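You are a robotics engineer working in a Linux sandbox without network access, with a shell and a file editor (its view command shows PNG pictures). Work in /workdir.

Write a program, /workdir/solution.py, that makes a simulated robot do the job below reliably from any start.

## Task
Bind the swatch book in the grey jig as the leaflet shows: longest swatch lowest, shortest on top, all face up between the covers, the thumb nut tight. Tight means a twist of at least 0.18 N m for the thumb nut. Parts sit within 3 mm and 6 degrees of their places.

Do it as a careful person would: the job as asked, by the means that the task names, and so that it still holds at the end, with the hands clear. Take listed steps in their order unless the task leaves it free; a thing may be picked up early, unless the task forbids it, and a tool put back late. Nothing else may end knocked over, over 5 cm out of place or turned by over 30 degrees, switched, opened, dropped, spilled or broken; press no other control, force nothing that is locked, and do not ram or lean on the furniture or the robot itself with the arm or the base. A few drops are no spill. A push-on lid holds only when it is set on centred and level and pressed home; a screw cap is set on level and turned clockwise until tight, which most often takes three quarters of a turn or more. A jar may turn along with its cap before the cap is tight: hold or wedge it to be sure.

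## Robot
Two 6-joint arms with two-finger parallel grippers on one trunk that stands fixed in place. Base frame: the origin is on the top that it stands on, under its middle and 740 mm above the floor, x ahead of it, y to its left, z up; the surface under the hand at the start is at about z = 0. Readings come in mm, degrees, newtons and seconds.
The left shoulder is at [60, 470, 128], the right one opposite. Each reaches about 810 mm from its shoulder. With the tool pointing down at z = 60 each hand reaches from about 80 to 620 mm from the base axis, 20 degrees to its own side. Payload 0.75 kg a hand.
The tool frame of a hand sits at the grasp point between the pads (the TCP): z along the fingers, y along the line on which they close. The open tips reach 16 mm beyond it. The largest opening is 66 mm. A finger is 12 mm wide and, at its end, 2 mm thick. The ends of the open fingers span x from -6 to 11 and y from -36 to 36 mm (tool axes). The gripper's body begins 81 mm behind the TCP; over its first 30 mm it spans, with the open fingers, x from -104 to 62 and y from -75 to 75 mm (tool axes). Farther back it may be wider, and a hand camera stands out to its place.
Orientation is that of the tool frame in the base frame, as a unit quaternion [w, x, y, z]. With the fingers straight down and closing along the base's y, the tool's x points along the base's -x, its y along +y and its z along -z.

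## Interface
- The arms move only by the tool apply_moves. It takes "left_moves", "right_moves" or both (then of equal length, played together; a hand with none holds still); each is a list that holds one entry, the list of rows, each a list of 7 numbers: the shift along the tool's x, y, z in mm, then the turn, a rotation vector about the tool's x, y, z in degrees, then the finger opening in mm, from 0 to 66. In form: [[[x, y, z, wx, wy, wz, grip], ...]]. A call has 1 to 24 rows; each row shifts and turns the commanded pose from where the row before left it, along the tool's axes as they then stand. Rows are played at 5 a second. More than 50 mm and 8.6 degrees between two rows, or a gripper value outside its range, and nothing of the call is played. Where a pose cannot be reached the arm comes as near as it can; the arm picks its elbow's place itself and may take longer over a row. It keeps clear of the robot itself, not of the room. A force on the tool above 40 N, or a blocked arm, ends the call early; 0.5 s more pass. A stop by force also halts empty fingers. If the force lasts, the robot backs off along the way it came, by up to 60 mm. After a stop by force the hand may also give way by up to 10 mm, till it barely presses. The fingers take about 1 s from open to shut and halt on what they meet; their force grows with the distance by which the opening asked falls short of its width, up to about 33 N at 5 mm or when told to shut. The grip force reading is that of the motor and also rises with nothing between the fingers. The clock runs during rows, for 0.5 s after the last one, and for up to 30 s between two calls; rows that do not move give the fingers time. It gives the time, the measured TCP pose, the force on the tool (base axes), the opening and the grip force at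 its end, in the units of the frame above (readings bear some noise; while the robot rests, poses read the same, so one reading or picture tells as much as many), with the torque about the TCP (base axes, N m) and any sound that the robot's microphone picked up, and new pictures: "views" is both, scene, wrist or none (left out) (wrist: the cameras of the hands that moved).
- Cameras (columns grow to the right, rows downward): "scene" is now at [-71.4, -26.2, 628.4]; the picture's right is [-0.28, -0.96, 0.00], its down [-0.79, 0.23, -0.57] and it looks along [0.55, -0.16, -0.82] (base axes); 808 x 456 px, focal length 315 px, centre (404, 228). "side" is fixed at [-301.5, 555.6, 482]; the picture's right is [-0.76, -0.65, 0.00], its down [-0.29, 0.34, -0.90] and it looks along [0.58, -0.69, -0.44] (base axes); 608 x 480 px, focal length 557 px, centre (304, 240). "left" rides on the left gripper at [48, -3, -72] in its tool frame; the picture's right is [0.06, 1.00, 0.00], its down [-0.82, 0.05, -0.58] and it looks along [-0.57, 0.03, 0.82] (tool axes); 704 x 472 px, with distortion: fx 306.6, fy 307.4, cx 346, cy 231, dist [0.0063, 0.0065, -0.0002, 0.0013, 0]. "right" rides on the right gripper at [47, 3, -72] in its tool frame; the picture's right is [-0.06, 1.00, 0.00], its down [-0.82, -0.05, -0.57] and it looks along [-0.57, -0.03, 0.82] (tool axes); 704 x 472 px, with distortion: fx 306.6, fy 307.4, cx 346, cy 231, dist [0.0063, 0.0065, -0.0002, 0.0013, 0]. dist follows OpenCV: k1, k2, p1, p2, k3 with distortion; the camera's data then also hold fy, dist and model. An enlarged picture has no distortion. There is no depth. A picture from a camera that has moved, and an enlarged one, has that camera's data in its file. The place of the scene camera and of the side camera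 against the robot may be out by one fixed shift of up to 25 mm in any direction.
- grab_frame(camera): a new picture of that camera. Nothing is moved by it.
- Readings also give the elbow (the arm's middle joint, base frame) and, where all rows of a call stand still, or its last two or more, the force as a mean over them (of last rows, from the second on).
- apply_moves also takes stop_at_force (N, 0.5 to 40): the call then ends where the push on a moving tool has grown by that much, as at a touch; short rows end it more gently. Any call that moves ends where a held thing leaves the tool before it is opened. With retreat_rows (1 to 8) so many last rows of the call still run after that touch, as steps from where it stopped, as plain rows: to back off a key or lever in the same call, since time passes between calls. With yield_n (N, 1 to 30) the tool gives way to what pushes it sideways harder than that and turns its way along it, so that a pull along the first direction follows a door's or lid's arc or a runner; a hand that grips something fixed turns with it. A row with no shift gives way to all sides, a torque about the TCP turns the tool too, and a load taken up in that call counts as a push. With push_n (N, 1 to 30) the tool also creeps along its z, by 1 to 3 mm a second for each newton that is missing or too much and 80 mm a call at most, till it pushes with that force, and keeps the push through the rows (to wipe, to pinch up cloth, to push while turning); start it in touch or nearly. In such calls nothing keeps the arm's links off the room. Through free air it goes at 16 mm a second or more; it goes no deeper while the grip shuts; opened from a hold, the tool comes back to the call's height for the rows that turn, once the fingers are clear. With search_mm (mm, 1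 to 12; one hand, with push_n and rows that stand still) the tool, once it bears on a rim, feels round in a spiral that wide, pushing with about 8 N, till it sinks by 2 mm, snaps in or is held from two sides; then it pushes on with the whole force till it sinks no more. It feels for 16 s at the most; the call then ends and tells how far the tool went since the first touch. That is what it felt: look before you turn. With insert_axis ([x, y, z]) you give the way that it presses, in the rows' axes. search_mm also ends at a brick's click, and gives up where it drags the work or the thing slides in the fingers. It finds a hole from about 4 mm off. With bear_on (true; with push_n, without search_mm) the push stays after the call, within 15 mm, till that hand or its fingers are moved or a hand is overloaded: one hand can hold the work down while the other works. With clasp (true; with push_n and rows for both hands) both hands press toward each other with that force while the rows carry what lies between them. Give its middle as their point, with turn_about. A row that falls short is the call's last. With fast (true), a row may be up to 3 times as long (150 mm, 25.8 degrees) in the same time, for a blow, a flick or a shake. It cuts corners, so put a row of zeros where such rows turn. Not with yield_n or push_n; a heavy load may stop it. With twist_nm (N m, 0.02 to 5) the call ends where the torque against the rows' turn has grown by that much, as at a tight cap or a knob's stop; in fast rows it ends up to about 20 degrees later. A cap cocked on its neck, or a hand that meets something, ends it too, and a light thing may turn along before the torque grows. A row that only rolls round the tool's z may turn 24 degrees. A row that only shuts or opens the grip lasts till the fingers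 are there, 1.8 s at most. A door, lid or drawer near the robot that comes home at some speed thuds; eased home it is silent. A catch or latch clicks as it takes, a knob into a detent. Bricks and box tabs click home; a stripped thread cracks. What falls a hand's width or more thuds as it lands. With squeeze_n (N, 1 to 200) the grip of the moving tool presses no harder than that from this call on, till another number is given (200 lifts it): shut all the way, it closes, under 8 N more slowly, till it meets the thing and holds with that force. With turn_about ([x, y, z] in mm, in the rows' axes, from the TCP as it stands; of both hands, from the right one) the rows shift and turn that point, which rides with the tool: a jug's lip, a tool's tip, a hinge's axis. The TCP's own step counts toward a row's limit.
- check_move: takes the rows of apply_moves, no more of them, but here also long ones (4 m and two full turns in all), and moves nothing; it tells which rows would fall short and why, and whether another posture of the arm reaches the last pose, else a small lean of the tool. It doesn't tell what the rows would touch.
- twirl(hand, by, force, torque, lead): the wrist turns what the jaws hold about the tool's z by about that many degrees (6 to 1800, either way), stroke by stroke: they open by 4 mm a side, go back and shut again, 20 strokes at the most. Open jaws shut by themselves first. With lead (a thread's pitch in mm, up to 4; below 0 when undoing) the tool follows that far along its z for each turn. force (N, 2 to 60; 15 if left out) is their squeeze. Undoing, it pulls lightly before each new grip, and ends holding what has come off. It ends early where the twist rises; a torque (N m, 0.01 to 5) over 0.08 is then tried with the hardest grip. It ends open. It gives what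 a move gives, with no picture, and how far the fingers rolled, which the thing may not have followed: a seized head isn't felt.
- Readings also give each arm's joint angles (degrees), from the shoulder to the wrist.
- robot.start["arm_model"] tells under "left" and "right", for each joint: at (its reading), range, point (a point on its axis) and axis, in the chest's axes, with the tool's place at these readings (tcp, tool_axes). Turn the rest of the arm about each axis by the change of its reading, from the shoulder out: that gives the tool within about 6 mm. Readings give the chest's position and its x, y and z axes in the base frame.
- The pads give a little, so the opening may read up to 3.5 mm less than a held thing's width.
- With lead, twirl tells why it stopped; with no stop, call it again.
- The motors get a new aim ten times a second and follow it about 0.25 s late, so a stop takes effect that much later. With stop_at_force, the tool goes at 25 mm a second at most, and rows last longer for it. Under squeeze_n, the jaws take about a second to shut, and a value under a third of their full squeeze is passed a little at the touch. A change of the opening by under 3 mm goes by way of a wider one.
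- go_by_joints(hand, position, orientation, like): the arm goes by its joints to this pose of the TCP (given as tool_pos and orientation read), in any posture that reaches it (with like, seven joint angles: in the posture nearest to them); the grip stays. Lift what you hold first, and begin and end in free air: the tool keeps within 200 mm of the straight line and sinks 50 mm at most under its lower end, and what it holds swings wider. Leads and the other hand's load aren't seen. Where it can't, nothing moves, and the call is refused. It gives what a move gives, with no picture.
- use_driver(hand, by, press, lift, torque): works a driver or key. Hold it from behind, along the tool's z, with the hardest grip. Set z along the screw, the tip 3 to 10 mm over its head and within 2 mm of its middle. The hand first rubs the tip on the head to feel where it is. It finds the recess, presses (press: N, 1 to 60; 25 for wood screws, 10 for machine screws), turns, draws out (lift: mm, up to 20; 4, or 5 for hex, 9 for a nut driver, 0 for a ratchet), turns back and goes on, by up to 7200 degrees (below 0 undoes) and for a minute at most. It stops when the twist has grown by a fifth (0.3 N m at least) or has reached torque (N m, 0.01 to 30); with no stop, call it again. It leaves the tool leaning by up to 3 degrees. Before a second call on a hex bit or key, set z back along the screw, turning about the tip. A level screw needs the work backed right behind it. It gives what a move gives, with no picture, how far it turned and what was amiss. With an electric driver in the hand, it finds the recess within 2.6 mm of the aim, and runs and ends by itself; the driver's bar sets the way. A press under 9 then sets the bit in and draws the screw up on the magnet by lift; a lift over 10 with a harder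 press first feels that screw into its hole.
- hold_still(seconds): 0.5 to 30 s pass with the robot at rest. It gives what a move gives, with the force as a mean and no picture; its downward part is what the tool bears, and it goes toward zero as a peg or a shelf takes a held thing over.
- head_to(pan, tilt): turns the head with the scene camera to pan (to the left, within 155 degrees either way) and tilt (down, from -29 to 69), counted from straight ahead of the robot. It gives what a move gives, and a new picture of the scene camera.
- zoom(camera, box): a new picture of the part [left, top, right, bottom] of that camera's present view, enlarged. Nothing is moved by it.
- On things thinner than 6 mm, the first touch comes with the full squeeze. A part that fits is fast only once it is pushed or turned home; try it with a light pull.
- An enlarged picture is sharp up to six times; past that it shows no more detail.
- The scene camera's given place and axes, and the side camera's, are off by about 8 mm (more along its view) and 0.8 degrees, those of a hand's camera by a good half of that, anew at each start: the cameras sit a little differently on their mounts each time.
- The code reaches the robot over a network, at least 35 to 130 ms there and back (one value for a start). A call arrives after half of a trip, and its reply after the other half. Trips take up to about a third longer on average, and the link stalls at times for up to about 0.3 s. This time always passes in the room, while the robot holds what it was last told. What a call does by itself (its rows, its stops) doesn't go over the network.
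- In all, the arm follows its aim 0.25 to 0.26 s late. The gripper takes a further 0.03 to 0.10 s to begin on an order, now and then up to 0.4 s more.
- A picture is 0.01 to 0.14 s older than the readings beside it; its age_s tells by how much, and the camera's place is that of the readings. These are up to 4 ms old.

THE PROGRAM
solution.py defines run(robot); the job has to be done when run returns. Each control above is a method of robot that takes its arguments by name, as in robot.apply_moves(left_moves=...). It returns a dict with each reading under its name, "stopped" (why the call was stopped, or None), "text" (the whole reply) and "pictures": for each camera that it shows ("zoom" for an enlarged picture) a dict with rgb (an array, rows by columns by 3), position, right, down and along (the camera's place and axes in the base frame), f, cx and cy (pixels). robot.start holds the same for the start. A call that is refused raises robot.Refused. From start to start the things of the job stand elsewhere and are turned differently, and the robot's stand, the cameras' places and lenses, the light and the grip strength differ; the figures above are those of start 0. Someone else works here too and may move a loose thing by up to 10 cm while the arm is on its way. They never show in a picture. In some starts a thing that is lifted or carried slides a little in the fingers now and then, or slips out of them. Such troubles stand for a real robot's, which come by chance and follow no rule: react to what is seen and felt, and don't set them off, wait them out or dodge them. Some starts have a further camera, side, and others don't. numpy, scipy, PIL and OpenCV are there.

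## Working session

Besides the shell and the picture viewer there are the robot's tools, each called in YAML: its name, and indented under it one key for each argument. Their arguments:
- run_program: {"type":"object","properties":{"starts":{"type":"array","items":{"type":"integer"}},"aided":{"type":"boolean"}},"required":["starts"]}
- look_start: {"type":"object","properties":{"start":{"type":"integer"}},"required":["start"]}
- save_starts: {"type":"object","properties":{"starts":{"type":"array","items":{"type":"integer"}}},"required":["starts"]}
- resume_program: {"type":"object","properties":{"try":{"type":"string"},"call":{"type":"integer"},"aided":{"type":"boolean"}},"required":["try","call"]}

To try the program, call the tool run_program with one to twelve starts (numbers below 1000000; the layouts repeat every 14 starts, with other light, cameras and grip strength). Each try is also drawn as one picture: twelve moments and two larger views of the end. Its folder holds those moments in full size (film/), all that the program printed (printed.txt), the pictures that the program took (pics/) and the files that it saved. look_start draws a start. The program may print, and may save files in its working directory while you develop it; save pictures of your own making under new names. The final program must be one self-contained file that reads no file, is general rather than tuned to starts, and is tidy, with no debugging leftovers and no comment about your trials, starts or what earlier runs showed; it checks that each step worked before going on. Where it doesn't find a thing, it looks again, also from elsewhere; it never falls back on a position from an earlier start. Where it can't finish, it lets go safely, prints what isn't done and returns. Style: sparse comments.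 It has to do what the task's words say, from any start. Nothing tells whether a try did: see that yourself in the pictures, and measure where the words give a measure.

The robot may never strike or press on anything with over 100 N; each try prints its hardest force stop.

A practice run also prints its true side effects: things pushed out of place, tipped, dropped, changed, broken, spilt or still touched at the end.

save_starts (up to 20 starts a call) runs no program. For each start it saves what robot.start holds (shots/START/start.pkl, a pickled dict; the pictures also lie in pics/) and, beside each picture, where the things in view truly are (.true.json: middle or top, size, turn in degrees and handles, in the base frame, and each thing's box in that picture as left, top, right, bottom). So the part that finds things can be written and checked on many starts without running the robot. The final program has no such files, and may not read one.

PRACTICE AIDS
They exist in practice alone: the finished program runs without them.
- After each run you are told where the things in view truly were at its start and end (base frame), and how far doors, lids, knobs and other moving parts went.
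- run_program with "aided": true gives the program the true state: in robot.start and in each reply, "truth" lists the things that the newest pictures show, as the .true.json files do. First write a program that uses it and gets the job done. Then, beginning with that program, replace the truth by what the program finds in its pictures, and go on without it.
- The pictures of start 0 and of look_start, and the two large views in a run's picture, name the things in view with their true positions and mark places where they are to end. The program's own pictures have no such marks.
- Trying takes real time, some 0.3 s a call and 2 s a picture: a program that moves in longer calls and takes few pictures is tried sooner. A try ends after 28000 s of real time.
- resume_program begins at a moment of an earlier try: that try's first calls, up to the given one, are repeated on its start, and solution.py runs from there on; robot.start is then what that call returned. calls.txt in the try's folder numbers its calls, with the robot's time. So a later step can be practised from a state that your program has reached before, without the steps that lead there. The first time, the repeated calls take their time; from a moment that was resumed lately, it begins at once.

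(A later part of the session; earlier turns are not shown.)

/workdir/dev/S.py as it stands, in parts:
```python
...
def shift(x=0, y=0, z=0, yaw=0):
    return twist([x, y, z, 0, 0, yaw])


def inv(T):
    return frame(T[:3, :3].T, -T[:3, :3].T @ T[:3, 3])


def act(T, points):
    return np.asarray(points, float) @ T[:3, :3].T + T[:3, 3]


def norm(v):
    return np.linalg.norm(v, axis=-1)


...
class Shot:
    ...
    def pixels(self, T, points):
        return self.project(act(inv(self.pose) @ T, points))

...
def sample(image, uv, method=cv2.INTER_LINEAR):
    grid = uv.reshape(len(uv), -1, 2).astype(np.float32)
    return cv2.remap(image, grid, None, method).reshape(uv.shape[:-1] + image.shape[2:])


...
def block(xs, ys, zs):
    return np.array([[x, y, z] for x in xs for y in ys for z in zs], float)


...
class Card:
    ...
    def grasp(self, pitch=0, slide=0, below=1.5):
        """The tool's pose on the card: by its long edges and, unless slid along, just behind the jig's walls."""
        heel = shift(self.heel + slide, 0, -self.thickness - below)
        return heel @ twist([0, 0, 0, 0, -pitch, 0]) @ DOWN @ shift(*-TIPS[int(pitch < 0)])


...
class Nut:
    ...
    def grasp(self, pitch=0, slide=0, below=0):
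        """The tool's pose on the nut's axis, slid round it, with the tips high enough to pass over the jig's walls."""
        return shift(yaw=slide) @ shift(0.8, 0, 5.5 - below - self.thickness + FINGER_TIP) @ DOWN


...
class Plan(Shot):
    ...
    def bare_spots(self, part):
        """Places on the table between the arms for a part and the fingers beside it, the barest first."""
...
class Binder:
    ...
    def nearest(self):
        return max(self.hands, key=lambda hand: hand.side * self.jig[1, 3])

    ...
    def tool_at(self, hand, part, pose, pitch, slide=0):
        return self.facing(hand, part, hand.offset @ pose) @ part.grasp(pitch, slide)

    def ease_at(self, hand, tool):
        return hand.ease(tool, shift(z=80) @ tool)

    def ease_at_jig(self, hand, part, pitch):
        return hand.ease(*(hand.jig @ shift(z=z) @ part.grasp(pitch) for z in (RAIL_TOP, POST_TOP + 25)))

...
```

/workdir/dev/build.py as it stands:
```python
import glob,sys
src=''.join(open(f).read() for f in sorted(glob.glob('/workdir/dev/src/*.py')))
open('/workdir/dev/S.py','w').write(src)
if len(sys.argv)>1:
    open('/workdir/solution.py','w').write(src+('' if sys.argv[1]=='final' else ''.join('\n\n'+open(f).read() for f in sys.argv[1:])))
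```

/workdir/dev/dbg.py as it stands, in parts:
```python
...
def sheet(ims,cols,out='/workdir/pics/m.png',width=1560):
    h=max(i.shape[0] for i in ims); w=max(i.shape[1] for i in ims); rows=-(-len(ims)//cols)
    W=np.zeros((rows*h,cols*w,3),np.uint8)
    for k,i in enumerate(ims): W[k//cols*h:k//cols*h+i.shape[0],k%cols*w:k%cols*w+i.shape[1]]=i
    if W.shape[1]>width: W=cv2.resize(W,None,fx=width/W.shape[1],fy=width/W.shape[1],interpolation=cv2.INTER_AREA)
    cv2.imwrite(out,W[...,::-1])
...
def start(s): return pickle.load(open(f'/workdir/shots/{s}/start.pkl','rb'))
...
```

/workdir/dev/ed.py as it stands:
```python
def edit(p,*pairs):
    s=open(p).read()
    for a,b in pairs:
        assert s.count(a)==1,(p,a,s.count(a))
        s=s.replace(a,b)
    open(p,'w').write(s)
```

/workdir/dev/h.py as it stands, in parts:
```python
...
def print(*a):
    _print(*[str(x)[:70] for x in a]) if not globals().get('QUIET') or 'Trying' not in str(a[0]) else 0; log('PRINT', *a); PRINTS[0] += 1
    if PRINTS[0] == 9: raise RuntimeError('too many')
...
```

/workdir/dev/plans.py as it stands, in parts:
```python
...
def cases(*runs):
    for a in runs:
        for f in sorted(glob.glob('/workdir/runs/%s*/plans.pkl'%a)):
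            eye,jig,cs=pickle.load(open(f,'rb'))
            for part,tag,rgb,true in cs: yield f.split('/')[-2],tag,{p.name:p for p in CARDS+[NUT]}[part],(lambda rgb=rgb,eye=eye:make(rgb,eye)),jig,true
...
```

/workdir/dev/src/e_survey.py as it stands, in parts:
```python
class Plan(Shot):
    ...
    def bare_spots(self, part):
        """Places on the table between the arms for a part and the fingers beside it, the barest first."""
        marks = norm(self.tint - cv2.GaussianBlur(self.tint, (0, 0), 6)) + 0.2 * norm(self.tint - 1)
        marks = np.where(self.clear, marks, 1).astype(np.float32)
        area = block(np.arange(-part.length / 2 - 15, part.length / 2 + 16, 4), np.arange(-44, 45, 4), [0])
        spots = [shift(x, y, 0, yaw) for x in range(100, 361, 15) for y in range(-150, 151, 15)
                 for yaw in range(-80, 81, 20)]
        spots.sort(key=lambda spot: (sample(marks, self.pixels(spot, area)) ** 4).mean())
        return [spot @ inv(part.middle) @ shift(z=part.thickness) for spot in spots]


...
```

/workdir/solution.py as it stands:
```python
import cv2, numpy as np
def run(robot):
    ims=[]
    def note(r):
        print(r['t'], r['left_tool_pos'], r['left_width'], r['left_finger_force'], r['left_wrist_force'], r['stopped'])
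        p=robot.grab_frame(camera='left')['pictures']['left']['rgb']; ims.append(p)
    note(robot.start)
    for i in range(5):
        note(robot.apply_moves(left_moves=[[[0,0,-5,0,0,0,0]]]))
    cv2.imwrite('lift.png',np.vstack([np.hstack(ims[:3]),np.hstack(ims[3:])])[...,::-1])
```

```bash
cd /workdir/dev; cat src/g_job.py
```

```text
class Binder:
    CRUISE = 105
    AIMS = [(0, 0), (0, 0), (0, 2), (0, -2), (2, 0), (-2, 0)]
    VANTAGES = [(0, 0, 52), (-110, 0, 48), (90, 0, 56)]
    LOOKOUTS = [(0, 0, 0), (15, 0, 25), (-15, 10, -10)]

    def __init__(self, robot):
        self.robot = robot
        self.hands = [Hand(robot, 'left'), Hand(robot, 'right')]
        self.jig = self.plan = self.colours = self.nut = self.fitter = None
        self.camera_lift = self.surveys = 0
        self.post = np.zeros(2)
        self.height = RAIL_TOP

    def survey(self):
        """Maps the table from the head, each time with the head and the arms placed differently."""
        forward, pan, tilt = self.VANTAGES[self.surveys % len(self.VANTAGES)]
        self.surveys += 1
        for hand in self.hands:
            hand.park(forward)
        scene = Shot(self.robot.head_to(pan=pan, tilt=tilt)['pictures']['scene'])
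        shots = []
        for xs in ((40, 370), (300, 660)):
            for ys in ((-640, 30), (-30, 640)):
                uv = scene.pixels(np.eye(4), block(xs, ys, [RAIL_TOP]))
                box = np.r_[np.maximum(uv.min(0), 0), np.minimum(uv.max(0), scene.rgb.shape[1::-1])]
                shots.append(Shot(self.robot.zoom(camera='scene', box=[int(v) for v in box])['pictures']['zoom']))
        if self.jig is None:
            fit = Plan(shots).find_jig()
            if fit is None:
                raise Trouble('the jig is not to be seen')
            self.jig, self.camera_lift = shift(*fit.pose[:2, 3], 0, yaw_of(fit.pose)), -fit.pose[2, 3]
        for shot in shots:
            shot.pose[2, 3] += self.camera_lift
        self.plan = Plan(shots)

    def prepare(self):
        for hand in self.hands:
            hand.calibrate()
        self.jig = None
        self.survey()
        self.colours, self.nut = self.plan.card_colours(), next(iter(self.plan.find_nuts()), None)
        for hand in self.hands:
            self.call_on(hand)
            hand.jig = self.jig
            hand.travel(hand.within_reach(self.jig @ shift(-120, 0, 130) @ DOWN))
            hand.see_jig([20, 20, 10, 2.5, 2.5, 3])
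            hand.offset = shift(*(hand.jig[:3, 3] - self.jig[:3, 3]))
            hand.pitch = next((pitch for pitch, least in ((0, 42), (10, 42), (20, 28))
                               if self.ease_at_jig(hand, CARDS[1], pitch) > least), None)

    def call_on(self, hand):
        for other in self.hands:
            if other is not hand:
                other.park()

    def nearest(self):
        return max(self.hands, key=lambda hand: hand.side * self.jig[1, 3])

    def on_jig(self, part, pose):
        """The poses that a part seen over the jig may have: flat on the pile, or with its head propped up."""
        spot, yaw = self.plan.pixels(pose, [0, 0, 0]), yaw_of(pose)
        flat = self.plan.place(spot, self.height + part.thickness, yaw)
        if part is NUT:
            return [flat, pose]
        pitch = np.degrees(np.arcsin((POST_TOP - self.height) / (part.length - HEAD)))
        propped = self.plan.place(spot, POST_TOP + part.thickness, yaw) @ twist([0, 0, 0, 0, -pitch, 0])
        return sorted([flat, propped], key=lambda pose: norm((pose - self.jig)[:2, 3]))

    def whereabouts(self, part, missed):
        """The likeliest place of a part on the map, leaving places where it was missed for last."""
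        if part is BACK:
            places = self.plan.find_back_cover()
        elif part is NUT:
            places = [pose for pose in self.plan.find_nuts() if self.nut is None or norm((pose - self.nut)[:2, 3]) < 300]
        else:
            places = self.plan.find_card(part, self.colours)
        if not places:
            raise Trouble('the %s is not to be seen' % part.name)
        if over(self.jig, places[0] @ part.middle):
            places = self.on_jig(part, places[0])
        return min(places, key=lambda pose: sum(norm((pose - miss)[:3, 3]) < 15 for miss in missed))

    def facing(self, hand, part, pose):
        """The nut is round: the hand takes it so that its body points away from the back of the table."""
        if part is not NUT:
            return pose
        return shift(*pose[:3, 3], hand.side * np.interp(pose[0, 3], [250, 420], [-60, 70]))

    def tool_at(self, hand, part, pose, pitch, slide=0):
        return self.facing(hand, part, hand.offset @ pose) @ part.grasp(pitch, slide)

    def ease_at(self, hand, tool):
        return hand.ease(tool, shift(z=80) @ tool)

    def ease_at_jig(self, hand, part, pitch):
        return hand.ease(*(hand.jig @ shift(z=z) @ part.grasp(pitch) for z in (RAIL_TOP, POST_TOP + 25)))

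    def way_for(self, part, pose, failed):
        """The hand to take a part with, its pitch and its slide, and whether it can fit the part held that way."""
        ways, off_jig = [], not over(self.jig, pose @ part.middle)
        for way in product(self.hands, (0, 10, 20, 30, -15), part.slides):
            hand, pitch, slide = way
            tool = self.tool_at(hand, part, pose, pitch, slide)
            ease = self.ease_at(hand, tool)
            direct = hand.pitch is not None and 0 <= pitch <= 20 and not slide and ease > 24 and off_jig
            onward = self.ease_at_jig(hand, part, pitch) if direct else 0
            direct, ease = onward > 24, min(ease, onward) if onward > 24 else ease
            merit = 100 * direct + min(ease, 42) + 0.05 * ease - 0.5 * abs(pitch) - 0.15 * abs(slide)
            if ease:
                merit -= sum(40 * (way == other) + 55 * (slide == other[2]) for other in failed)
                ways.append((merit - 300 * fouls(hand.offset @ self.jig, tool), way, direct, tool))
        for _, way, direct, tool in sorted(ways, key=lambda way: -way[0]):
            self.call_on(way[0])
            if not way[0].meets_itself(tool):
                return way, direct
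        raise Trouble('the %s is out of reach' % part.name)

    def look_for(self, hand, part, place, looks):
        """The part's pose as the hand's camera shows it, from another side on each new look."""
        guess = self.facing(hand, part, hand.offset @ place)
        hand.travel(hand.within_reach(levelled(guess) @ shift(*self.LOOKOUTS[looks % len(self.LOOKOUTS)]) @ part.lookout))
        fit = hand.see(part, guess, [18, 18, 5 if part is NUT else 10, 2.5, 2.5, 4], wider=[22, 22, 18, 10, 8, 6])
        if part is NUT:
            return fit.pose
        if not part.is_whole_in(fit):
            raise Trouble('this is not the %s' % part.name)
        return hand.align(fit.pose, levelled(fit.pose)) if tilt_of(fit.pose) < 4 else fit.pose

    def set_aside(self, hand):
        """Lays the held part on the bare table where the hand nearer the jig can take it. Returns that place."""
        part, taker = hand.part, self.nearest()
        with suppress(Trouble):
            hand.see_held([2, 2, 2, 2, 3, 1.5])
        hand.check_hold()
        for spot in self.plan.bare_spots(part)[:600]:
            tool = self.facing(hand, part, hand.offset @ spot) @ inv(hand.held)
            visits = (hand, tool), (taker, self.tool_at(taker, part, spot, taker.pitch))
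            if all(self.ease_at(*visit) > 35 for visit in visits) and \
                    not any(arm.meets_itself(shift(-10) @ pose) for arm, pose in visits):
                break
        else:
            raise Trouble('there is no room to lay the %s down' % part.name)
        hand.travel(shift(z=70) @ tool)
        hand.goto(shift(z=20) @ tool, within=4)
        hand.sink(shift(z=0 if part is NUT else 1.5) @ tool, within=3, press=7)
        hand.let_go()
        hand.rise(self.CRUISE)
        return spot

    def carrying(self, hand, x, y, bottom):
        """The tool's pose that holds the part level with its underside at this height."""
        return hand.jig @ shift(x, y, bottom + hand.part.thickness) @ inv(hand.held)

    def carried(self, hand):
        """Where the middle of the underside of the held part's hole is, in the jig's frame."""
        return act(inv(hand.jig) @ hand.pose @ hand.held, [0, 0, -hand.part.thickness])

    def threaded(self, hand):
        *aside, bottom = self.carried(hand)
        if hand.part is NUT:
            return norm(aside - self.post) < 3.5 and bottom < POST_TOP - 3
        return norm(aside - self.post) < 7 and bottom < (WALL_TOP - 3 if hand.part is BACK else POST_TOP - 2.5)

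    def bring_down(self, hand, place, bottom, **options):
        hole = act(hand.held, [0, 0, -hand.part.thickness])
        return hand.sink(self.carrying(hand, *place, bottom), hole, **options)

    def nudge(self, hand, forward):
        hand.move(shift(*forward * hand.jig[:3, 0]) @ hand.pose, step=8, learn=False)

    def see_post(self, hand, shot):
        fit = locate(shot, hand.jig @ shift(*self.post / 2, POST_TOP), tip_shape, [2.5, 2, 0, 0, 0, 0],
                     gaps=(1.5, 1, 0.7, 0.5), count=400)
        x, y = (inv(hand.jig) @ fit.pose)[:2, 3]
        if fit.support() > 0.7 and fit.outline.seen.mean() > 0.45 and -4.5 < x < 3.5 and abs(y) < 3:
            self.post = np.array([x, y])

    def sight(self, hand, part, pitch, back=0):
        """Measures the jig and the post with the empty hand in the very pose in which it will hold the part over them:
        the part hides both, and the arm's errors repeat. Returns the picture."""
        perch = shift(-back, 0, POST_TOP + 10 + part.thickness) @ part.grasp(pitch)
        hand.lean = hand.jig_lean
        hand.rise(self.CRUISE - 10)
        for _ in range(3):
            hand.travel(hand.jig @ perch, within=3)
            shot = hand.see_jig([6, 6, 6, 1.5, 1.5, 1.5])
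            if hand.miss(hand.jig @ perch) < 6:
                break
        self.see_post(hand, shot)
        return shot

    def hover(self, hand, place):
        """Measures the part in the fingers and holds it level, just over its place."""
        hand.lean = hand.jig_lean
        for _ in range(3):
            hand.travel(self.carrying(hand, *place, POST_TOP + 18), within=4)
            self.fitter = hand
            hand.see_held([3, 1, 2, 2, 3, 1])
            if hand.miss(self.carrying(hand, *place, POST_TOP + 18)) < 5:
                break
        self.bring_down(hand, place, POST_TOP + 4, within=0.6)

    def put_in(self, hand):
        """Brings the held part down over the post's tip, or the back cover between the walls."""
        part = hand.part
        for aim in self.AIMS:
            place = np.add((-2.5, 0) if part is BACK else self.post, aim)
            self.hover(hand, place)
            for bottom in {BACK: [WALL_TOP - 9], NUT: [POST_TOP - 7]}.get(part, [POST_TOP - 3, POST_TOP - 8]):
                self.bring_down(hand, place, bottom, within=3, press=5 if part is NUT else 8)
                if hand.see_held([1, 0.5, 2.5, 1, 4, 1]) > 2:  # a card that meets the tip swivels in the fingers
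                    break
            if part is NUT and not self.threaded(hand):
                hand.feel()
                hand.see_held([1, 0.5, 2.5, 1, 4, 1])
            if self.threaded(hand):
                return
            hand.goto(shift(z=12) @ hand.pose, within=6)
        raise Trouble('the %s does not go in' % part.name)

    def lower(self, hand):
        """Takes the held card down between the walls until the fingertips almost touch the pile, and lets go."""
        card = hand.part
        for back in (1.5, 3) if card is BACK else (0.3, 1.5, -0.3, 2.5):
            overhang = -act(inv(hand.held), TIPS)[:, 2].min() - card.thickness
            floor = self.height + (2 if card is BACK else np.clip(overhang + 1, 1.5, 3 if card is FRONT else 5))
            self.bring_down(hand, [-back, 0], floor, within=1.5, press=7)
            with suppress(Trouble):  # the card's head may lie in deep shadow
                hand.see_held([1, 0.5, 2.5, 1, 4, 1])
            if self.carried(hand)[2] < min(floor + 3, WALL_TOP - 0.5):
                break
            hand.move(self.carrying(hand, -back, 0, self.carried(hand)[2] + 4), step=8, learn=False)
        if card is BACK:  # its tail only drops behind the rail's end stop once its head is at the wall
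            self.nudge(hand, 4 - self.carried(hand)[0])
        hand.let_go()

    def inspect(self, hand, card):
        """The card's pose in the jig, or None if it is not there."""
        for back in (80, 0) if card is BACK else (0, 45):
            with suppress(Trouble):
                shot = self.sight(hand, card, hand.pitch, back)
                fit = hand.see(card, hand.jig @ shift(z=self.height + card.thickness), [1.5, 1.5, 3, 1, 2, 1.5], shot,
                               wider=[7, 7, 18, 5, 9, 12])
                pose = inv(hand.jig) @ fit.pose
                return pose if pose[2, 3] - card.thickness > self.height - 2.3 else None
        return None

    def settle(self, hand, card):
        """Lowers the card onto the pile and takes it again until it lies flat and square. False if it is not there."""
        for tries in range(4):
            if hand.part:
                self.lower(hand)
            pose = self.inspect(hand, card)
            if pose is None:
                return False
            gap, aside = pose[2, 3] - card.thickness - self.height, act(pose, [-60, 0, 0])[1]
            rides = card is BACK and untwist(pose)[4] > 0.3 + 0.3 * tries
            if max(norm(pose[:2, 3]), abs(aside)) < 2.4 + 0.4 * tries and gap < 2 and tilt_of(pose) < 2 and not rides:
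                self.height += card.thickness + 0.17
                return True
            hand.seize(card, hand.jig @ pose, hand.pitch)
            if self.threaded(hand):
                hand.move(self.carrying(hand, -0.3, 0, min(self.carried(hand)[2] + 10, POST_TOP - 8)), step=8)
            else:
                hand.rise(self.CRUISE + 10)
                self.put_in(hand)
        raise Trouble('the %s does not lie square' % card.name)

    def see_book(self, hand):
        """The pose of each card of the pile in the jig's frame."""
        hand.lean = hand.jig_lean
        hand.rise(self.CRUISE)
        hand.travel(hand.within_reach(hand.jig @ shift(-135, 0, 125) @ DOWN))
        shot = hand.see_jig([4, 4, 4, 1, 1, 1])
        shot.hide(hand.jig @ shift(z=TOPS[-1] + NUT.thickness), NUT.solid)
        cover = FRONT.find(shot, hand.jig @ shift(z=TOPS[-1]), [2, 1.5, 1.5, 0.5, 1, 25])
        post = hand.jig @ shift(*(inv(hand.jig) @ cover.pose)[:2, 3])
        fits = [locate(shot, post, stair_shape(layer), [2 * (layer == 0), 0.2, 0.3, 0, 0, 3], gaps=(2, 1.4, 1, 0.7), count=200)
                for layer in range(len(CARDS) - 1)]
        if cover.support(SIDES, TAIL_END) < 0.6 or np.mean([fit.support() for fit in fits]) < 0.7:
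            raise Trouble('the book does not show in the jig')
        return [inv(hand.jig) @ fit.pose for fit in (*fits, cover)]

    def pinch(self, hand, poses, layer):
        """Squeezes a card of the pile in line with its neighbours, and pushes them home along the jig's middle."""
        x, z = max(HEAD + 10 - CARDS[layer:layer + 3][-1].length, -100), max(TOPS[layer] - 6, RAIL_TOP + 2)
        grasp = shift(x, 0, z) @ twist([0, 0, 0, 0, -hand.pitch, 0]) @ DOWN @ shift(*-TIPS.mean(0))
        yaws = [yaw_of(pose) for card, pose in zip(CARDS[layer:], poses[layer:]) if HEAD - card.length < x + 6]
        pile = shift(*poses[layer][:2, 3], 0, (min(yaws) + max(yaws)) / 2)
        hand.goto(hand.jig @ pile @ shift(z=TOPS[-1] + 12 - z) @ grasp, within=3)
        with suppress(Trouble):
            hand.see_jig([4, 4, 4, 0.4, 0.4, 0.4])
        if hand.sink(hand.jig @ pile @ grasp, TIPS.mean(0), within=1.5, press=7):
            hand.set_grip(0)
            hand.move(hand.jig @ shift(4.5) @ grasp, step=8, learn=False)
            along, _, height = act(inv(hand.jig) @ hand.pose, TIPS.mean(0))
            hand.sink(hand.jig @ shift(along - x, 0, height - z) @ grasp, TIPS.mean(0), within=0.7)
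            hand.let_go()
        hand.rise(self.CRUISE)

    def square_up(self):
        """Lines the cards up with the jig, from the lowest up. Returns whether any was turned against the others."""
        hand, turned = self.nearest(), False
        self.call_on(hand)
        for squeezes in range(8):
            poses = self.see_book(hand)
            offs = [max(abs((pose @ card.middle)[1, 3]), 0.4 * abs(yaw_of(pose))) for card, pose in zip(CARDS, poses)]
            offs[0] = max(offs[0], 0.7 - poses[0][0, 3])
            askew = np.flatnonzero(np.array(offs) > 1.2 + 0.15 * squeezes)
            if not len(askew):
                return turned
            self.pinch(hand, poses, askew[0])
            turned |= askew[0] > 0
        raise Trouble('the book does not lie square in the jig')

    def take_hold(self, hand, nut, firm):
        """Lets the nut go, turns the hand back and grips anew, deeper if firm. Returns the nut's pose."""
        hand.part = None
        hand.set_grip(46)
        grasp, pads = shift(*nut[:3, 3], yaw_of(hand.pose @ DOWN)) @ NUT.grasp(below=1.5 * firm), (0, 0, 10)
        if hand.pose[2, 3] < grasp[2, 3] - 3:
            hand.goto(shift(z=8) @ grasp)
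        hand.roll(100 * firm - hand.roll_left(-1))
        nut = hand.see(NUT, shift(*nut[:3, 3], yaw_of(hand.pose @ DOWN)), [2, 2, 3], wider=[6, 6, 6]).pose
        grasp = nut @ NUT.grasp(below=3 * firm)
        for _ in range(3):
            if hand.miss(grasp) > 3.5 + firm or hand.pose[2, 3] < grasp[2, 3] - 2:
                hand.goto(shift(z=8) @ grasp)
            hand.sink(grasp, pads, within=1.2)
            if norm((act(hand.pose, pads) - act(grasp, pads))[:2]) < 1.6 and hand.pose[2, 3] > grasp[2, 3] - 2:
                break
        hand.set_grip(0)
        if not hand.holds(NUT):
            raise Trouble('the fingers missed the thumb nut')
        return nut

    def screw(self, hand):
        """Runs the nut down stroke by stroke and tightens it till the twist has twice stopped the hand.
        False if the nut is not on the post."""
        def resists(angle, step, twist_nm):
            return not hand.roll(angle, step, twist_nm=twist_nm) and 'torque' in hand.reply['stopped']

        if hand.part:
            nut = hand.pose @ hand.held
            resists(min(hand.roll_left(1), 90), 14, 0.1)
        else:
            nut = hand.jig @ shift(*self.post, self.height + 3 + NUT.thickness)
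            hand.travel(nut @ shift(z=30) @ NUT.grasp())
            try:
                nut = hand.see(NUT, nut, [5, 5, 5]).pose
            except Trouble:
                return False
        levels, seats, stops, home = [0.28, 0.28, 0.26, 0.24, 0.22, 0.21], 0, 0, None
        for _ in range(20):
            nut = self.take_hold(hand, nut, seats > 0)
            along, _, top = (inv(hand.jig) @ nut)[:3, 3]
            home = along if home is None else home
            if along < home - 2.5:  # the strokes have walked the book out of the jig
                self.nudge(hand, home - along)
                nut = shift(*(home - along) * hand.jig[:3, 0]) @ nut
            if seats < (1 if top - NUT.thickness < self.height + 3 else 3):
                seats = seats + 1 if resists(hand.roll_left(1), 14, 0.1) else 0
                continue
            stops += resists(60, 3, levels.pop(0))
            if stops == 2 or not levels:
                break
        hand.let_go()
        hand.rise(self.CRUISE + 15)
        if not stops:
            raise Trouble('the thumb nut does not get tight')
        return True

    def recover(self):
        """Frees the hands after a mishap. Returns the place where a held part was laid down, if any."""
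        place = None
        for hand in self.hands:
            with suppress(Trouble):
                if hand.part and hand.holds(hand.part) and not self.threaded(hand):
                    hand.rise(self.CRUISE)
                    place, self.fitter = self.set_aside(hand), None
            hand.let_go()
            with suppress(Trouble):
                hand.rise(self.CRUISE)
        return place

    def fetch(self, part, place, missed, failed):
        """Brings a part into the jig. If it has to be laid down on the way, returns that place."""
        missed.append(place)
        if norm((place - self.jig)[:2, 3]) < 12 and tilt_of(place) < 1:  # it has dropped into place
            self.fitter = self.nearest()
            return None
        (hand, pitch, slide), direct = self.way_for(part, place, failed)
        if direct:
            self.sight(hand, part, pitch)
        pose = self.look_for(hand, part, place, len(missed) - 1)
        missed.pop()
        failed.append((hand, pitch, slide))
        hand.seize(part, pose, pitch, slide)
        failed.clear()
        hand.rise(self.CRUISE)
        return self.put_in(hand) if direct else self.set_aside(hand)

    def add(self, part):
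        """Finds a part and fits it, starting afresh after whatever goes wrong."""
        self.fitter, place, missed, failed = None, None, [], []
        for tries in range(14):
            try:
                if self.fitter is None:
                    if place is None and tries:
                        self.survey()
                    place = self.fetch(part, self.whereabouts(part, missed) if place is None else place, missed, failed)
                    if place is not None:
                        continue
                if self.screw(self.fitter) if part is NUT else self.settle(self.fitter, part):
                    return
                self.fitter = None
                raise Trouble('the %s is not in the jig' % part.name)
            except Trouble as trouble:
                print('Trying again:', trouble)
                place = self.recover()
        raise Trouble('the %s could not be fitted' % part.name)

    def finish(self):
        """Tightening twists the book; turning single cards back can in turn ease the nut."""
        if self.square_up():
            if not self.screw(self.nearest()):
                raise Trouble('the thumb nut does not show on the book')
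            self.square_up()

    def persist(self, step):
        for left in (2, 1, 0):
            try:
                return step()
            except Trouble as trouble:
                if not left:
                    raise
                print('Trying again:', trouble)
                self.recover()


def run(robot):
    binder = Binder(robot)
    undone = CARDS + [NUT]
    try:
        binder.persist(binder.prepare)
        while undone:
            if undone[0] is NUT:
                binder.persist(binder.square_up)
            binder.add(undone[0])
            undone.pop(0)
        binder.persist(binder.finish)
        print('The swatch book is bound.')
    except (Trouble, robot.Refused) as trouble:
        print('Not done: %s. Still to be fitted: %s.' % (trouble, ', '.join(part.name for part in undone) or 'nothing'))
    try:
        binder.recover()
        for hand in binder.hands:
            hand.park()
    except (Trouble, robot.Refused) as trouble:
        print('Could not withdraw:', trouble)
```

```bash
cd /workdir/dev; cp -r src src_042; python3 build.py final; wc /workdir/solution.py; cat plans.py t50.py drop.py mk.py; ls /workdir/runs | tail -30
```

```text
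 1385  8593 68991 /workdir/solution.py
from dbg import *
import re
def make(rgb,eye):
    p=Plan.__new__(Plan); p.level=RAIL_TOP
    Shot.__init__(p,{'rgb':rgb,'position':eye,'f':eye[2]-RAIL_TOP,'right':[0,-1,0],'down':[-1,0,0],'along':[0,0,-1],'cx':660-eye[1]+.5,'cy':660-eye[0]+.5})
    p.clear&=cv2.erode((rgb.max(2)>3).astype(np.uint8),np.ones((3,3)))|cv2.morphologyEx((rgb.max(2)>3).astype(np.uint8),cv2.MORPH_CLOSE,np.ones((41,41)))
    p.table=np.median(p.rgb[p.clear>0],axis=0); p.tint=cv2.GaussianBlur(p.rgb/p.table,(0,0),1); return p
def build(d):
    r=Rec(d.split('/')[-1]); i=max((i for i,f in enumerate(r.fits) if 'find_jig' in f[0]),key=lambda i:Fit(r.shot(i),r.fits[i][6],jig_shape,[0]*6).support())
    sh=r.shot(i); pose=r.fits[i][6]; eye=sh.pose[:3,3]-[0,0,pose[2,3]]; jig=shift(*pose[:2,3],0,yaw_of(pose))
    j=[i for i,f in enumerate(r.fits) if 'find_back' in f[0]][0]
    cases=[(BACK.name,'first',r.shot(j).rgb.clip(0,255).astype(np.uint8),None)]
    part=true=None; height=0; fresh=False
    for l in open(d+'/log.txt'):
        if l.startswith('add ['): part=l.split("'")[1]; height=[p.name for p in CARDS+[NUT]].index(part)
        if l.startswith('DROP'): fresh=2; dropped=part
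        if l.startswith('   TRUE'): true=eval(l[8:])
        if l.startswith('   MAP') and fresh and dropped==part:
            fresh-=1; cases.append((part,l.split()[1],cv2.imread(d+'/plan%02d.jpg'%int(l.split()[1]))[...,::-1].copy(),true))
    pickle.dump((eye,jig,cases),open(d+'/plans.pkl','wb')); return len(cases)
def cases(*runs):
    for a in runs:
        for f in sorted(glob.glob('/workdir/runs/%s*/plans.pkl'%a)):
            eye,jig,cs=pickle.load(open(f,'rb'))
            for part,tag,rgb,true in cs: yield f.split('/')[-2],tag,{p.name:p for p in CARDS+[NUT]}[part],(lambda rgb=rgb,eye=eye:make(rgb,eye)),jig,true
if __name__=='__main__':
    print([build(d) for a in sys.argv[1:] for d in sorted(glob.glob('/workdir/runs/%s_*'%a))])
from plans import *
ims=[]
for run,tag,part,mk,jig,true in cases('041_start7','039_start0','039_start9','039_start13'):
    if tag!='first': continue
    p=mk(); marks = norm(p.tint - cv2.GaussianBlur(p.tint, (0, 0), 6)) + 0.2 * norm(p.tint - 1)
    marks = np.where(p.clear, marks, 1).astype(np.float32)
    im=p.rgb.astype(np.uint8).copy(); im[marks>0.13]=im[marks>0.13]*.6+[90,0,0]
    t=time.time(); spots=p.bare_spots(BACK); print(time.time()-t)
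    area = block(np.arange(-BACK.length / 2 - 15, BACK.length / 2 + 16, 4), np.arange(-44, 45, 4), [0])
    print([round(float((sample(marks,p.pixels(spots[k]@BACK.middle@shift(z=-5),area))**4).mean()**.25),3) for k in (0,10,30,100,200,600)])
    for s in spots[:20]: cv2.polylines(im,[p.pixels(s,BACK.solid[[0,2,6,4]]).astype(np.int32)],True,(0,255,0),1)
    ims.append(im)
sheet(ims,2,width=1800)
QUIET = True
DROP = dict(left=None, done=set(), rng=None)
_seize2 = Hand.seize
def seize2(self, part, *a, **k):
    _seize2(self, part, *a, **k)
    if DROP['rng'] is None: DROP['rng'] = np.random.default_rng(int(abs(self.robot.start['left_tool_pos'][0] * 1000 + self.robot.start['right_tool_pos'][1] * 10)) + SEED)
    if part.name not in DROP['done'] and WHICH(part):
        DROP['done'].add(part.name); DROP['left'] = int(DROP['rng'].integers(*ROWS))
Hand.seize = seize2
_play2 = Arm.play
def play2(self, rows, **o):
    if DROP['left'] is None or getattr(self, 'part', None) is None or o or self.grip > 1: return _play2(self, rows, **o)
    if DROP['left'] >= len(rows):
        DROP['left'] -= len(rows); return _play2(self, rows)
    k, DROP['left'] = DROP['left'], None
    rows = [list(r) for r in rows]
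    for r in rows[k:]: r[6] = 66
    rest = rows[k + 3:]
    _play2(self, rows[:k + 3] + [[0] * 6 + [66]] * 2 + [[0] * 6 + [0]] * 5)
    T = self.chain(self.aim)[0]
    for r in rest[::-1]: T = T @ inv(twist(r[:6]))
    self.aim = self.solve(T, self.q)
    self.reply = dict(self.reply, stopped='fake slip')
    DROP['last'] = dict(zip([p.name for p in CARDS + [NUT]], ['back cover'] + [c + ' swatch' for c in 'grey blue green yellow orange pink purple white'.split()] + ['front cover', 'thumb nut']))[self.part.name]
    log('DROP', self.part.name, 'in', caller(), 'at', untwist(inv(self.jig) @ self.pose @ self.held), 'call', CALLS[0])
    return False
Arm.play = play2
_survey2 = Binder.survey
def survey2(self):
    _survey2(self)
    cv2.imwrite('plan%02d.jpg' % self.surveys, self.plan.rgb.clip(0, 255).astype(np.uint8)[..., ::-1])
    if DROP.get('last'): log('   TRUE', [(t['name'], t['centre'], t['yaw'], t['tilt']) for t in TRUTH if t['name'] == DROP['last']])
    log('   MAP %d' % self.surveys)
Binder.survey = survey2
SEED, ROWS, WHICH = 0, (3, 30), lambda part: True
"""mk.py RUN CALL exp.py : solution.py = core + harness + state + experiment"""
import sys,pickle,subprocess,base64,zlib
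sys.path.insert(0,'/workdir/dev')
subprocess.run(['python3','/workdir/dev/build.py'])
from dbg import rundir
_,S=pickle.load(open(rundir(sys.argv[1])+'/more.pkl','rb'))
call=int(sys.argv[2])
if call not in S: print(sorted(S)); sys.exit(1)
open('/tmp/state.py','w').write("import base64,zlib\nBLOB=zlib.decompress(base64.b64decode(%r))\n"%base64.b64encode(zlib.compress(S[call])))
subprocess.run(['python3','/workdir/dev/build.py','/workdir/dev/h.py','/tmp/state.py',sys.argv[3]])
038_start102
038_start113
038_start124
038_start135
038_start146
038_start157
038_start168
038_start179
038_start190
038_start201
038_start212
038_start223
039_start0
039_start1
039_start12
039_start13
039_start146
039_start3
039_start4
039_start5
039_start6
039_start7
039_start8
039_start9
041_start7
041_start9
042_start7
jigfits.pkl
jigs.pkl
jigviews.pkl
```

```bash
cd /workdir/dev; cat h.py; cat rep.py after.py v.py
```

```text
import re, pickle, sys, time, traceback
np.set_printoptions(precision=1, suppress=True, linewidth=200)
LOG, SHOTS, FITS, JOINTS, STATES = [], [], [], [], {}
def log(*a): LOG.append(' '.join(str(x) for x in a))
_print = print
PRINTS = [0]
def print(*a):
    _print(*[str(x)[:70] for x in a]) if not globals().get('QUIET') or 'Trying' not in str(a[0]) else 0; log('PRINT', *a); PRINTS[0] += 1
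    if PRINTS[0] == 9: raise RuntimeError('too many')
def caller():
    f, names = sys._getframe(2), []
    while f and len(names) < 2:
        if f.f_code.co_name not in ('locate', 'find', 'sink', 'bring_down', 'see', '<listcomp>', 'wrapped', '<genexpr>'): names.append(f.f_code.co_name)
        f = f.f_back
    return '/'.join(names[::-1])
_fit = Fit.__init__
BINDER = []
def fit_init(self, shot, guess, shape, spread, start=None):
    _fit(self, shot, guess, shape, spread, start)
    if not hasattr(shot, 'index'):
        shot.index = len(SHOTS)
        SHOTS.append(cv2.imencode('.png', shot.rgb.clip(0, 255).astype(np.uint8), [cv2.IMWRITE_PNG_COMPRESSION, 1])[1])
    what = getattr(getattr(shape, '__self__', None), 'name', shape.__name__)
    meta = dict(pose=shot.pose.copy(), f=shot.f, centre=shot.centre, dist=shot.dist, clear=np.packbits(shot.clear), size=shot.clear.shape)
    FITS.append((caller(), what, shot.index, meta, guess, spread, self.pose))
    if 'find_' not in caller() and what != '<lambda>': log('  #%d' % (len(FITS) - 1), caller(), what, untwist(self.pose), 'd', untwist(inv(guess) @ self.pose), 'sup', [round(float(self.support(p)), 2) for p in np.unique(self.outline.parts)])
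Fit.__init__ = fit_init
CALLS, TRUTH = [0], []
class Counting:
    def __init__(self, robot): self._r = robot
    def __getattr__(self, name):
        v = getattr(self._r, name)
        if not callable(v) or name == 'Refused': return v
        def wrapped(**k):
            CALLS[0] += 1
            if CALLS[0] > 2200: raise RuntimeError('too long')
            r = v(**k)
            if 'push_n' in k or 'stop_at_force' in k: log('  FEEL', [l for l in r['text'].split('\n') if not re.match(r'(left|right|chest|head|t:)', l)])
            if k.get('twist_nm'): log('  TWIST', k['twist_nm'], [r[n + '_moment'] for n in ('left', 'right') if n + '_moves' in k])
            if name == 'head_to' and r.get('truth'): TRUTH[:] = r['truth']
            if r.get('stopped'): log('  STOPPED', name, r['stopped'])
            if name == 'check_move':
                if 'every row' not in r['text']: log('  CHECK', r['text'][:150])
            elif name not in ('apply_moves', 'grab_frame', 'zoom', 'head_to'): log('  ', name, k, r['text'][-300:].replace('\n', ' | '))
            elif 'sound' in r['text'] or 'heard' in r['text']: log('  SOUND', [l for l in r['text'].split('\n') if 'sound' in l or 'heard' in l])
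            return r
        return wrapped
_move = Arm.move
def move(self, *targets, **k):
    q0, aim0, sag0 = self.q.copy(), self.aim.copy(), self.sag.copy()
    ok = _move(self, *targets, **k)
    JOINTS.append((self.name, caller(), self.part is not None, q0, aim0, sag0, self.joints_for(targets[-1], margin=-9), self.aim.copy(), self.q.copy(), self.reply['t'], self.reply[self.name + '_wrist_force']))
    if k.get('step', 35) < 20 or not ok:
        extra = ''
        if self.part is not None: extra = 'part %s' % untwist(inv(self.jig) @ self.pose @ self.held)
        log('    mv', caller(), 'miss', (self.pose[:3, 3] - targets[-1][:3, 3]), 'F', self.reply[self.name + '_wrist_force'], 'w', self.width, extra)
    return ok
Arm.move = move
_sink = Arm.sink
def sink(self, target, point=(0, 0, 0), **k):
    steps, play = [], self.play
    def rec(rows, **o):
        r = play(rows, **o); steps.append(act(self.pose, point) - act(target, point)); return r
    self.play = rec
    steps.append(act(self.pose, point) - act(target, point))
    try: ok = _sink(self, target, point, **k)
    finally: del self.play
    log('    sink', caller(), ok, ' '.join('%.1f,%.1f,%.1f' % tuple(e) for e in steps), 'rot', untwist(self.pose @ inv(target))[3:], 'F', self.reply[self.name + '_wrist_force'], 'elbow %.0f' % self.q[2])
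    return ok
Arm.sink = sink
def traced(cls, name):
    inner = getattr(cls, name)
    def wrapped(self, *a, **k):
        log('%s %s call %d t %.0f' % (name, [getattr(x, 'name', '') for x in (self, *a) if hasattr(x, 'name')], CALLS[0], max(h.reply['t'] for h in BINDER[0].hands)))
        if name == 'add': PRINTS[0] = 0
        if name in ('add', 'screw', 'finish', 'square_up'):
            STATES[CALLS[0]] = pickle.dumps(({n: v for n, v in vars(self).items() if n not in ('robot', 'hands', 'plan', 'fitter')},
                                             [{n: getattr(v, 'name', v) if n == 'part' else v for n, v in vars(h).items() if n not in ('robot', 'reply', 'lens')} for h in self.hands]))
        try: r = inner(self, *a, **k)
        except Trouble as t:
            log('TROUBLE in', name, t); raise
        if name == 'inspect' and r is not None: log('   IN JIG', untwist(r), 'want z', self.height + a[1].thickness, 'post', self.post)
        if name == 'see_book': log('   BOOK x %.1f post' % r[0][0, 3], r[-1][:2, 3], 'yaws', np.array([yaw_of(p) for p in r]), 'mid', np.array([(p @ c.middle)[1, 3] for p, c in zip(r, CARDS)]))
        if name == 'take_hold': log('   NUT', untwist(inv(a[0].jig) @ r)[:3], 'in tool', (inv(a[0].pose) @ r)[:3, 3], 'w', a[0].width, 'ff', a[0].reply[a[0].name + '_finger_force'])
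        if name == 'sight': log('   POST', self.post, 'jig', untwist(a[0].jig))
        if name == 'put_in': log('   PUT', untwist(inv(a[0].jig) @ a[0].pose @ a[0].held), 'post', self.post)
        if name == 'whereabouts': log('   PLACE', untwist(inv(self.jig) @ r))
        if name == 'set_aside': log('   SPOT', untwist(r))
        if name == 'way_for': log('   way', r[0][0].name, r[0][1:], r[1])
        return r
    setattr(cls, name, wrapped)
for n in ('survey', 'add', 'whereabouts', 'way_for', 'set_aside', 'sight', 'put_in', 'hover', 'lower', 'inspect', 'screw', 'recover', 'finish', 'square_up', 'pinch', 'see_book', 'take_hold'):
    if hasattr(Binder, n): traced(Binder, n)
traced(Hand, 'seize')
_init = Binder.__init__
def init(self, robot): _init(self, robot); BINDER[:] = [self]
Binder.__init__ = init
_run = run
def run(robot):
    t0 = time.time()
    try: (globals().get('experiment') or _run)(Counting(robot))
    except Exception:
        log(traceback.format_exc()); print(traceback.format_exc()[-200:])
    finally:
        log('END real %.0f calls %d' % (time.time() - t0, CALLS[0]))
        open('log.txt', 'w').write('\n'.join(LOG)); pickle.dump((SHOTS, FITS), open('rec.pkl', 'wb')); pickle.dump((JOINTS, STATES), open('more.pkl', 'wb'))

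def restore(robot, blob):
    mine, hands = pickle.loads(blob)
    for v in hands:
        v['lean'], v['jig_lean'] = square(v['lean']), square(v['jig_lean']); v['jig'] = frame(square(v['jig'][:3, :3]), v['jig'][:3, 3])
    b = Binder.__new__(Binder); vars(b).update(mine); b.robot, b.plan, b.hands, b.fitter = robot, None, [], None
    for v in hands:
        h = Hand.__new__(Hand); vars(h).update(v); h.robot = robot; h.reply = {'t': 0}; h.lens = Shot(dict(rgb=np.zeros((472, 704, 3)), f=306.6, cx=346, cy=231, right=[1, 0, 0], down=[0, 1, 0], along=[0, 0, 1], position=[0, 0, 0]))
        h.part = {p.name: p for p in CARDS + [NUT]}.get(h.part); b.hands.append(h)
    BINDER[:] = [b]
    return b
import sys,glob,re
for f in sorted(glob.glob('/workdir/runs/%s*/log.txt'%sys.argv[1])):
    print('==',f.split('/')[-2]); out=''
    for l in open(f):
        l=l.rstrip()
        if l.startswith('DROP'):
            if out: print(out)
            m=re.match(r'DROP (.*) in (.*) at \[(.*)\]',l); v=[float(x) for x in m[3].split()]; out='%s @%.0f,%.0f,%.0f'%(m[1][:5],*v[:3])
        elif l.startswith('   TRUE') and 'T(' not in out:
            m=re.search(r"\[([-\d., ]+)\], ([-\d.]+), ([-\d.]+)",l); out+=' T(%s y%s t%s)'%(m[1].replace('.0','').replace(' ',''),m[2].replace('.0',''),m[3]) if m else ' T(unseen)'
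        elif l.startswith('PRINT') and 'fake slip' not in l:
            out+=' |'+re.sub(r'PRINT |Trying again: |the |\d+ mm swatch |back cover |front cover |thumb nut ','',l)[:34]
        elif l.startswith('END'): print(out,l)
import sys,glob
f=glob.glob('/workdir/runs/%s/log.txt'%sys.argv[1])[0]
L=open(f).read().split('\n'); idx=[i for i,l in enumerate(L) if l.startswith('DROP') or 'left the tool' in l and 'STOPPED' in l]
i=idx[int(sys.argv[2])]; n=0
for l in L[i:]:
    if any(k in l for k in ('see_jig','see_post','POST','TROUBLE','recover [','survey [','way_for [','sight [')) and '-v' not in sys.argv: continue
    print(l[:210]); n+=1
    if n>=int(sys.argv[3]): break
from dbg import *
r=Rec(sys.argv[1]); ims=[r.show(int(i)) for i in sys.argv[2:]]; sheet(ims,2 if len(ims)<=4 else 3)
```

```bash
cd /workdir/dev; cat dbg.py | head -60; cat build.py; python3 - <<'E'
from ed import edit
edit('src/e_survey.py',('''        """Places on the table between the arms for a part and the fingers beside it, the barest first."""
        marks = norm(self.tint - cv2.GaussianBlur(self.tint, (0, 0), 6)) + 0.2 * norm(self.tint - 1)
        marks = np.where(self.clear, marks, 1).astype(np.float32)
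        area = block(np.arange(-part.length / 2 - 15, part.length / 2 + 16, 4), np.arange(-44, 45, 4), [0])
        spots = [shift(x, y, 0, yaw) for x in range(100, 361, 15) for y in range(-150, 151, 15)
                 for yaw in range(-80, 81, 20)]
        spots.sort(key=lambda spot: (sample(marks, self.pixels(spot, area)) ** 4).mean())
        return [spot @ inv(part.middle) @ shift(z=part.thickness) for spot in spots]
''','''        """Places on the table with room for a part and the fingers beside it, the barest and most central first."""
        marks = norm(self.tint - cv2.GaussianBlur(self.tint, (0, 0), 6)) + 0.2 * norm(self.tint - 1)
        bare = np.where(self.clear, 1 - marks ** 4, 0).astype(np.float32)
        area = block(np.arange(-part.length / 2 - 15, part.length / 2 + 16, 4), np.arange(-44, 45, 4), [0])
        middles, spots = block(range(85, 481, 15), range(-450, 451, 15), [0]), []
        for yaw in range(-90, 91, 15):
            uv = self.pixels(np.eye(4), middles[:, None] + act(shift(yaw=yaw), area))
            clutter = np.abs(1 - sample(bare, uv).mean(1)) ** 0.25
            spots += [(c + abs(y) / 8000, x, y, yaw) for c, (x, y, _) in zip(clutter, middles) if c < 0.16]
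        return [shift(x, y, part.thickness, yaw) @ inv(part.middle) for _, x, y, yaw in sorted(spots)]
'''))
E
python3 build.py; ls /workdir/shots | head -50
```

```text
import sys,pickle,json,glob,os,time; sys.path.insert(0,'/workdir/dev')
from S import *
np.set_printoptions(precision=2,suppress=True,linewidth=200)
def tool_of(r,n):
    w,x,y,z=r[n+'_orientation']; return frame(Rotation.from_quat([x,y,z,w]).as_matrix(),r[n+'_tool_pos'])
def overlay(fits,sc=1,crop=None,label=''):
    fits=fits if isinstance(fits,(list,tuple)) else [fits]
    sh=fits[0].shot; im=sh.rgb.copy(); im[sh.clear==0]=im[sh.clear==0]*.7+[0,0,50]
    im=cv2.resize(im.clip(0,255).astype(np.uint8),None,fx=sc,fy=sc,interpolation=cv2.INTER_CUBIC)
    for f in fits:
        for u,h in zip(sh.pixels(f.pose,f.outline.points),f.hits):
            if np.abs(u).max()<4000: cv2.circle(im,tuple(int(round(((x+.5)*sc-.5)*16)) for x in u),16,(0,255,0) if h else (255,0,0),-1,cv2.LINE_AA,4)
    if crop: im=im[int(crop[1]*sc):int(crop[3]*sc),int(crop[0]*sc):int(crop[2]*sc)].copy()
    cv2.putText(im,label,(4,16),0,.55,(255,0,255),2)
    return im
def sheet(ims,cols,out='/workdir/pics/m.png',width=1560):
    h=max(i.shape[0] for i in ims); w=max(i.shape[1] for i in ims); rows=-(-len(ims)//cols)
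    W=np.zeros((rows*h,cols*w,3),np.uint8)
    for k,i in enumerate(ims): W[k//cols*h:k//cols*h+i.shape[0],k%cols*w:k%cols*w+i.shape[1]]=i
    if W.shape[1]>width: W=cv2.resize(W,None,fx=width/W.shape[1],fy=width/W.shape[1],interpolation=cv2.INTER_AREA)
    cv2.imwrite(out,W[...,::-1])
def starts(): return sorted(map(int,os.listdir('/workdir/shots')))
def start(s): return pickle.load(open(f'/workdir/shots/{s}/start.pkl','rb'))
def truth(s):
    T={}
    for f in glob.glob(f'/workdir/shots/{s}/pics/*.true.json'):
        j=json.load(open(f)); j=j if isinstance(j,list) else j.get('things',j)
        for t in j: T.setdefault(t['name'],t)
    return T
def recs(run):
    out=[]
    for tag,rgb,v,poses in pickle.load(open(f'/workdir/runs/{run}/rec.pkl','rb')):
        sh=Shot.__new__(Shot); vars(sh).update(v); sh.foreign=None; sh.rgb=rgb.astype(np.float32); out.append((tag,sh,poses))
    return out
def raw(sh,label='',crop=None,sc=1):
    im=sh.rgb.astype(np.uint8)
    if crop: im=im[crop[1]:crop[3],crop[0]:crop[2]]
    im=cv2.resize(im,None,fx=sc,fy=sc,interpolation=cv2.INTER_CUBIC).copy(); cv2.putText(im,label,(4,16),0,.55,(255,0,255),2); return im

def rundir(run): return sorted(glob.glob(f'/workdir/runs/{run}*'))[0] if not os.path.isdir(f'/workdir/runs/{run}') else f'/workdir/runs/{run}'
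class Rec:
    def __init__(self,run): self.shots,self.fits=pickle.load(open(rundir(run)+'/rec.pkl','rb'))
    def shot(self,i):
        tag,what,k,m,guess,spread,pose=self.fits[i]
        sh=Shot.__new__(Shot); sh.rgb=cv2.imdecode(self.shots[k],1).astype(np.float32); vars(sh).update(m); sh.foreign=None; sh.clear=np.unpackbits(m['clear'])[:m['size'][0]*m['size'][1]].reshape(m['size']); return sh
    def shape(self,i):
        w=self.fits[i][1]
        return {p.name:p.shape for p in CARDS+[NUT]}.get(w) or globals().get(w) or finger_shape(66)
    def show(self,i,sc=1,crop=None):
        tag,what,k,m,guess,spread,pose=self.fits[i]
        f=Fit(self.shot(i),pose,self.shape(i),[0]*6); return overlay(f,sc,crop,f'{i} {tag} {what}')
import glob,sys
src=''.join(open(f).read() for f in sorted(glob.glob('/workdir/dev/src/*.py')))
open('/workdir/dev/S.py','w').write(src)
if len(sys.argv)>1:
    open('/workdir/solution.py','w').write(src+('' if sys.argv[1]=='final' else ''.join('\n\n'+open(f).read() for f in sys.argv[1:])))
0
1
10
1003
11
12
13
14
15
16
17
18
19
2
20
21
22
23
24
25
26
27
3
30
4
44
5
50007
58
6
7
700011
8
9
```

```bash
cd /workdir/dev; cat > t51.py <<'E'
from plans import *
class R: pass
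ims=[]; seen=set()
for run,tag,part,mk,jig,true in cases('041','039','038','037'):
    lay=int(run.split('start')[1])%14
    if tag!='first' or lay in seen: continue
    seen.add(lay)
    r=R(); r.start=start(lay); b=Binder(r); b.jig=jig; b.plan=p=mk()
    for h in b.hands:
        h.jig=jig; h.pitch=next((pitch for pitch, least in ((0, 42), (10, 42), (20, 28)) if b.ease_at_jig(h, CARDS[1], pitch) > least), None)
    im=p.rgb.astype(np.uint8).copy()
    t=time.time(); spots=p.bare_spots(BACK); out=[lay,len(spots),round(time.time()-t,1)]
    for h,col in zip(b.hands,((0,255,0),(255,0,255))):
        taker=h if h.pitch is not None else b.nearest()
        t=time.time(); ok=[]
        for k,spot in enumerate(spots):
            if b.ease_at(h,spot@BACK.grasp(0))>35 and b.ease_at(taker,b.tool_at(taker,BACK,spot,taker.pitch))>35:
                ok.append(k); cv2.polylines(im,[p.pixels(spot,BACK.solid[[0,2,6,4]]).astype(np.int32)],True,col,2 if len(ok)==1 else 1)
                if len(ok)==4: break
        out+=[h.name,h.pitch,ok,round(time.time()-t,1)]
    print(out); cv2.putText(im,str(lay),(20,60),0,2,(255,0,0),3); ims.append(im)
sheet(ims,3,width=1900)
E
timeout 550 python3 t51.py
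```

```text
[7, 902, 4.5, 'left', 0, [164, 167, 170, 171], 7.5, 'right', 0, [0, 1, 2, 3], 0.1]
[9, 2152, 4.5, 'left', 0, [253, 322, 353, 355], 13.6, 'right', 20, [0, 1, 2, 3], 0.1]
[0, 868, 4.9, 'left', None, [260, 272, 302, 313], 18.2, 'right', 0, [1, 3, 4, 6], 0.1]
[1, 1225, 6.1, 'left', 0, [0, 2, 4, 6], 0.1, 'right', 0, [1, 3, 5, 7], 0.1]
[12, 704, 4.7, 'left', None, [60, 131, 288, 298], 12.2, 'right', 0, [6, 12, 21, 23], 0.7]
[13, 665, 6.1, 'left', 20, [0, 2, 4, 5], 0.2, 'right', 0, [0, 1, 2, 3], 0.1]
[6, 958, 6.1, 'left', 0, [18, 19, 20, 21], 1.4, 'right', 20, [0, 1, 2, 3], 0.1]
[3, 1015, 6.7, 'left', 0, [0, 2, 4, 6], 0.1, 'right', 0, [1, 3, 5, 7], 0.1]
[4, 1333, 5.6, 'left', 20, [0, 1, 2, 3], 0.1, 'right', 0, [4, 16, 20, 22], 1.4]
[5, 585, 5.5, 'left', 20, [0, 1, 2, 3], 0.1, 'right', 0, [7, 14, 22, 24], 1.4]
[8, 467, 5.4, 'left', None, [26, 39, 42, 180], 7.7, 'right', 0, [1, 3, 5, 7], 0.1]
[11, 2077, 4.4, 'left', 0, [225, 284, 480, 540], 35.3, 'right', 20, [0, 1, 2, 3], 0.1]
[2, 953, 5.7, 'left', 0, [1, 11, 17, 20], 1.0, 'right', 20, [0, 2, 3, 4], 0.1]
[10, 944, 4.8, 'left', 20, [0, 2, 4, 7], 0.1, 'right', 0, [1, 3, 5, 6], 0.1]
```

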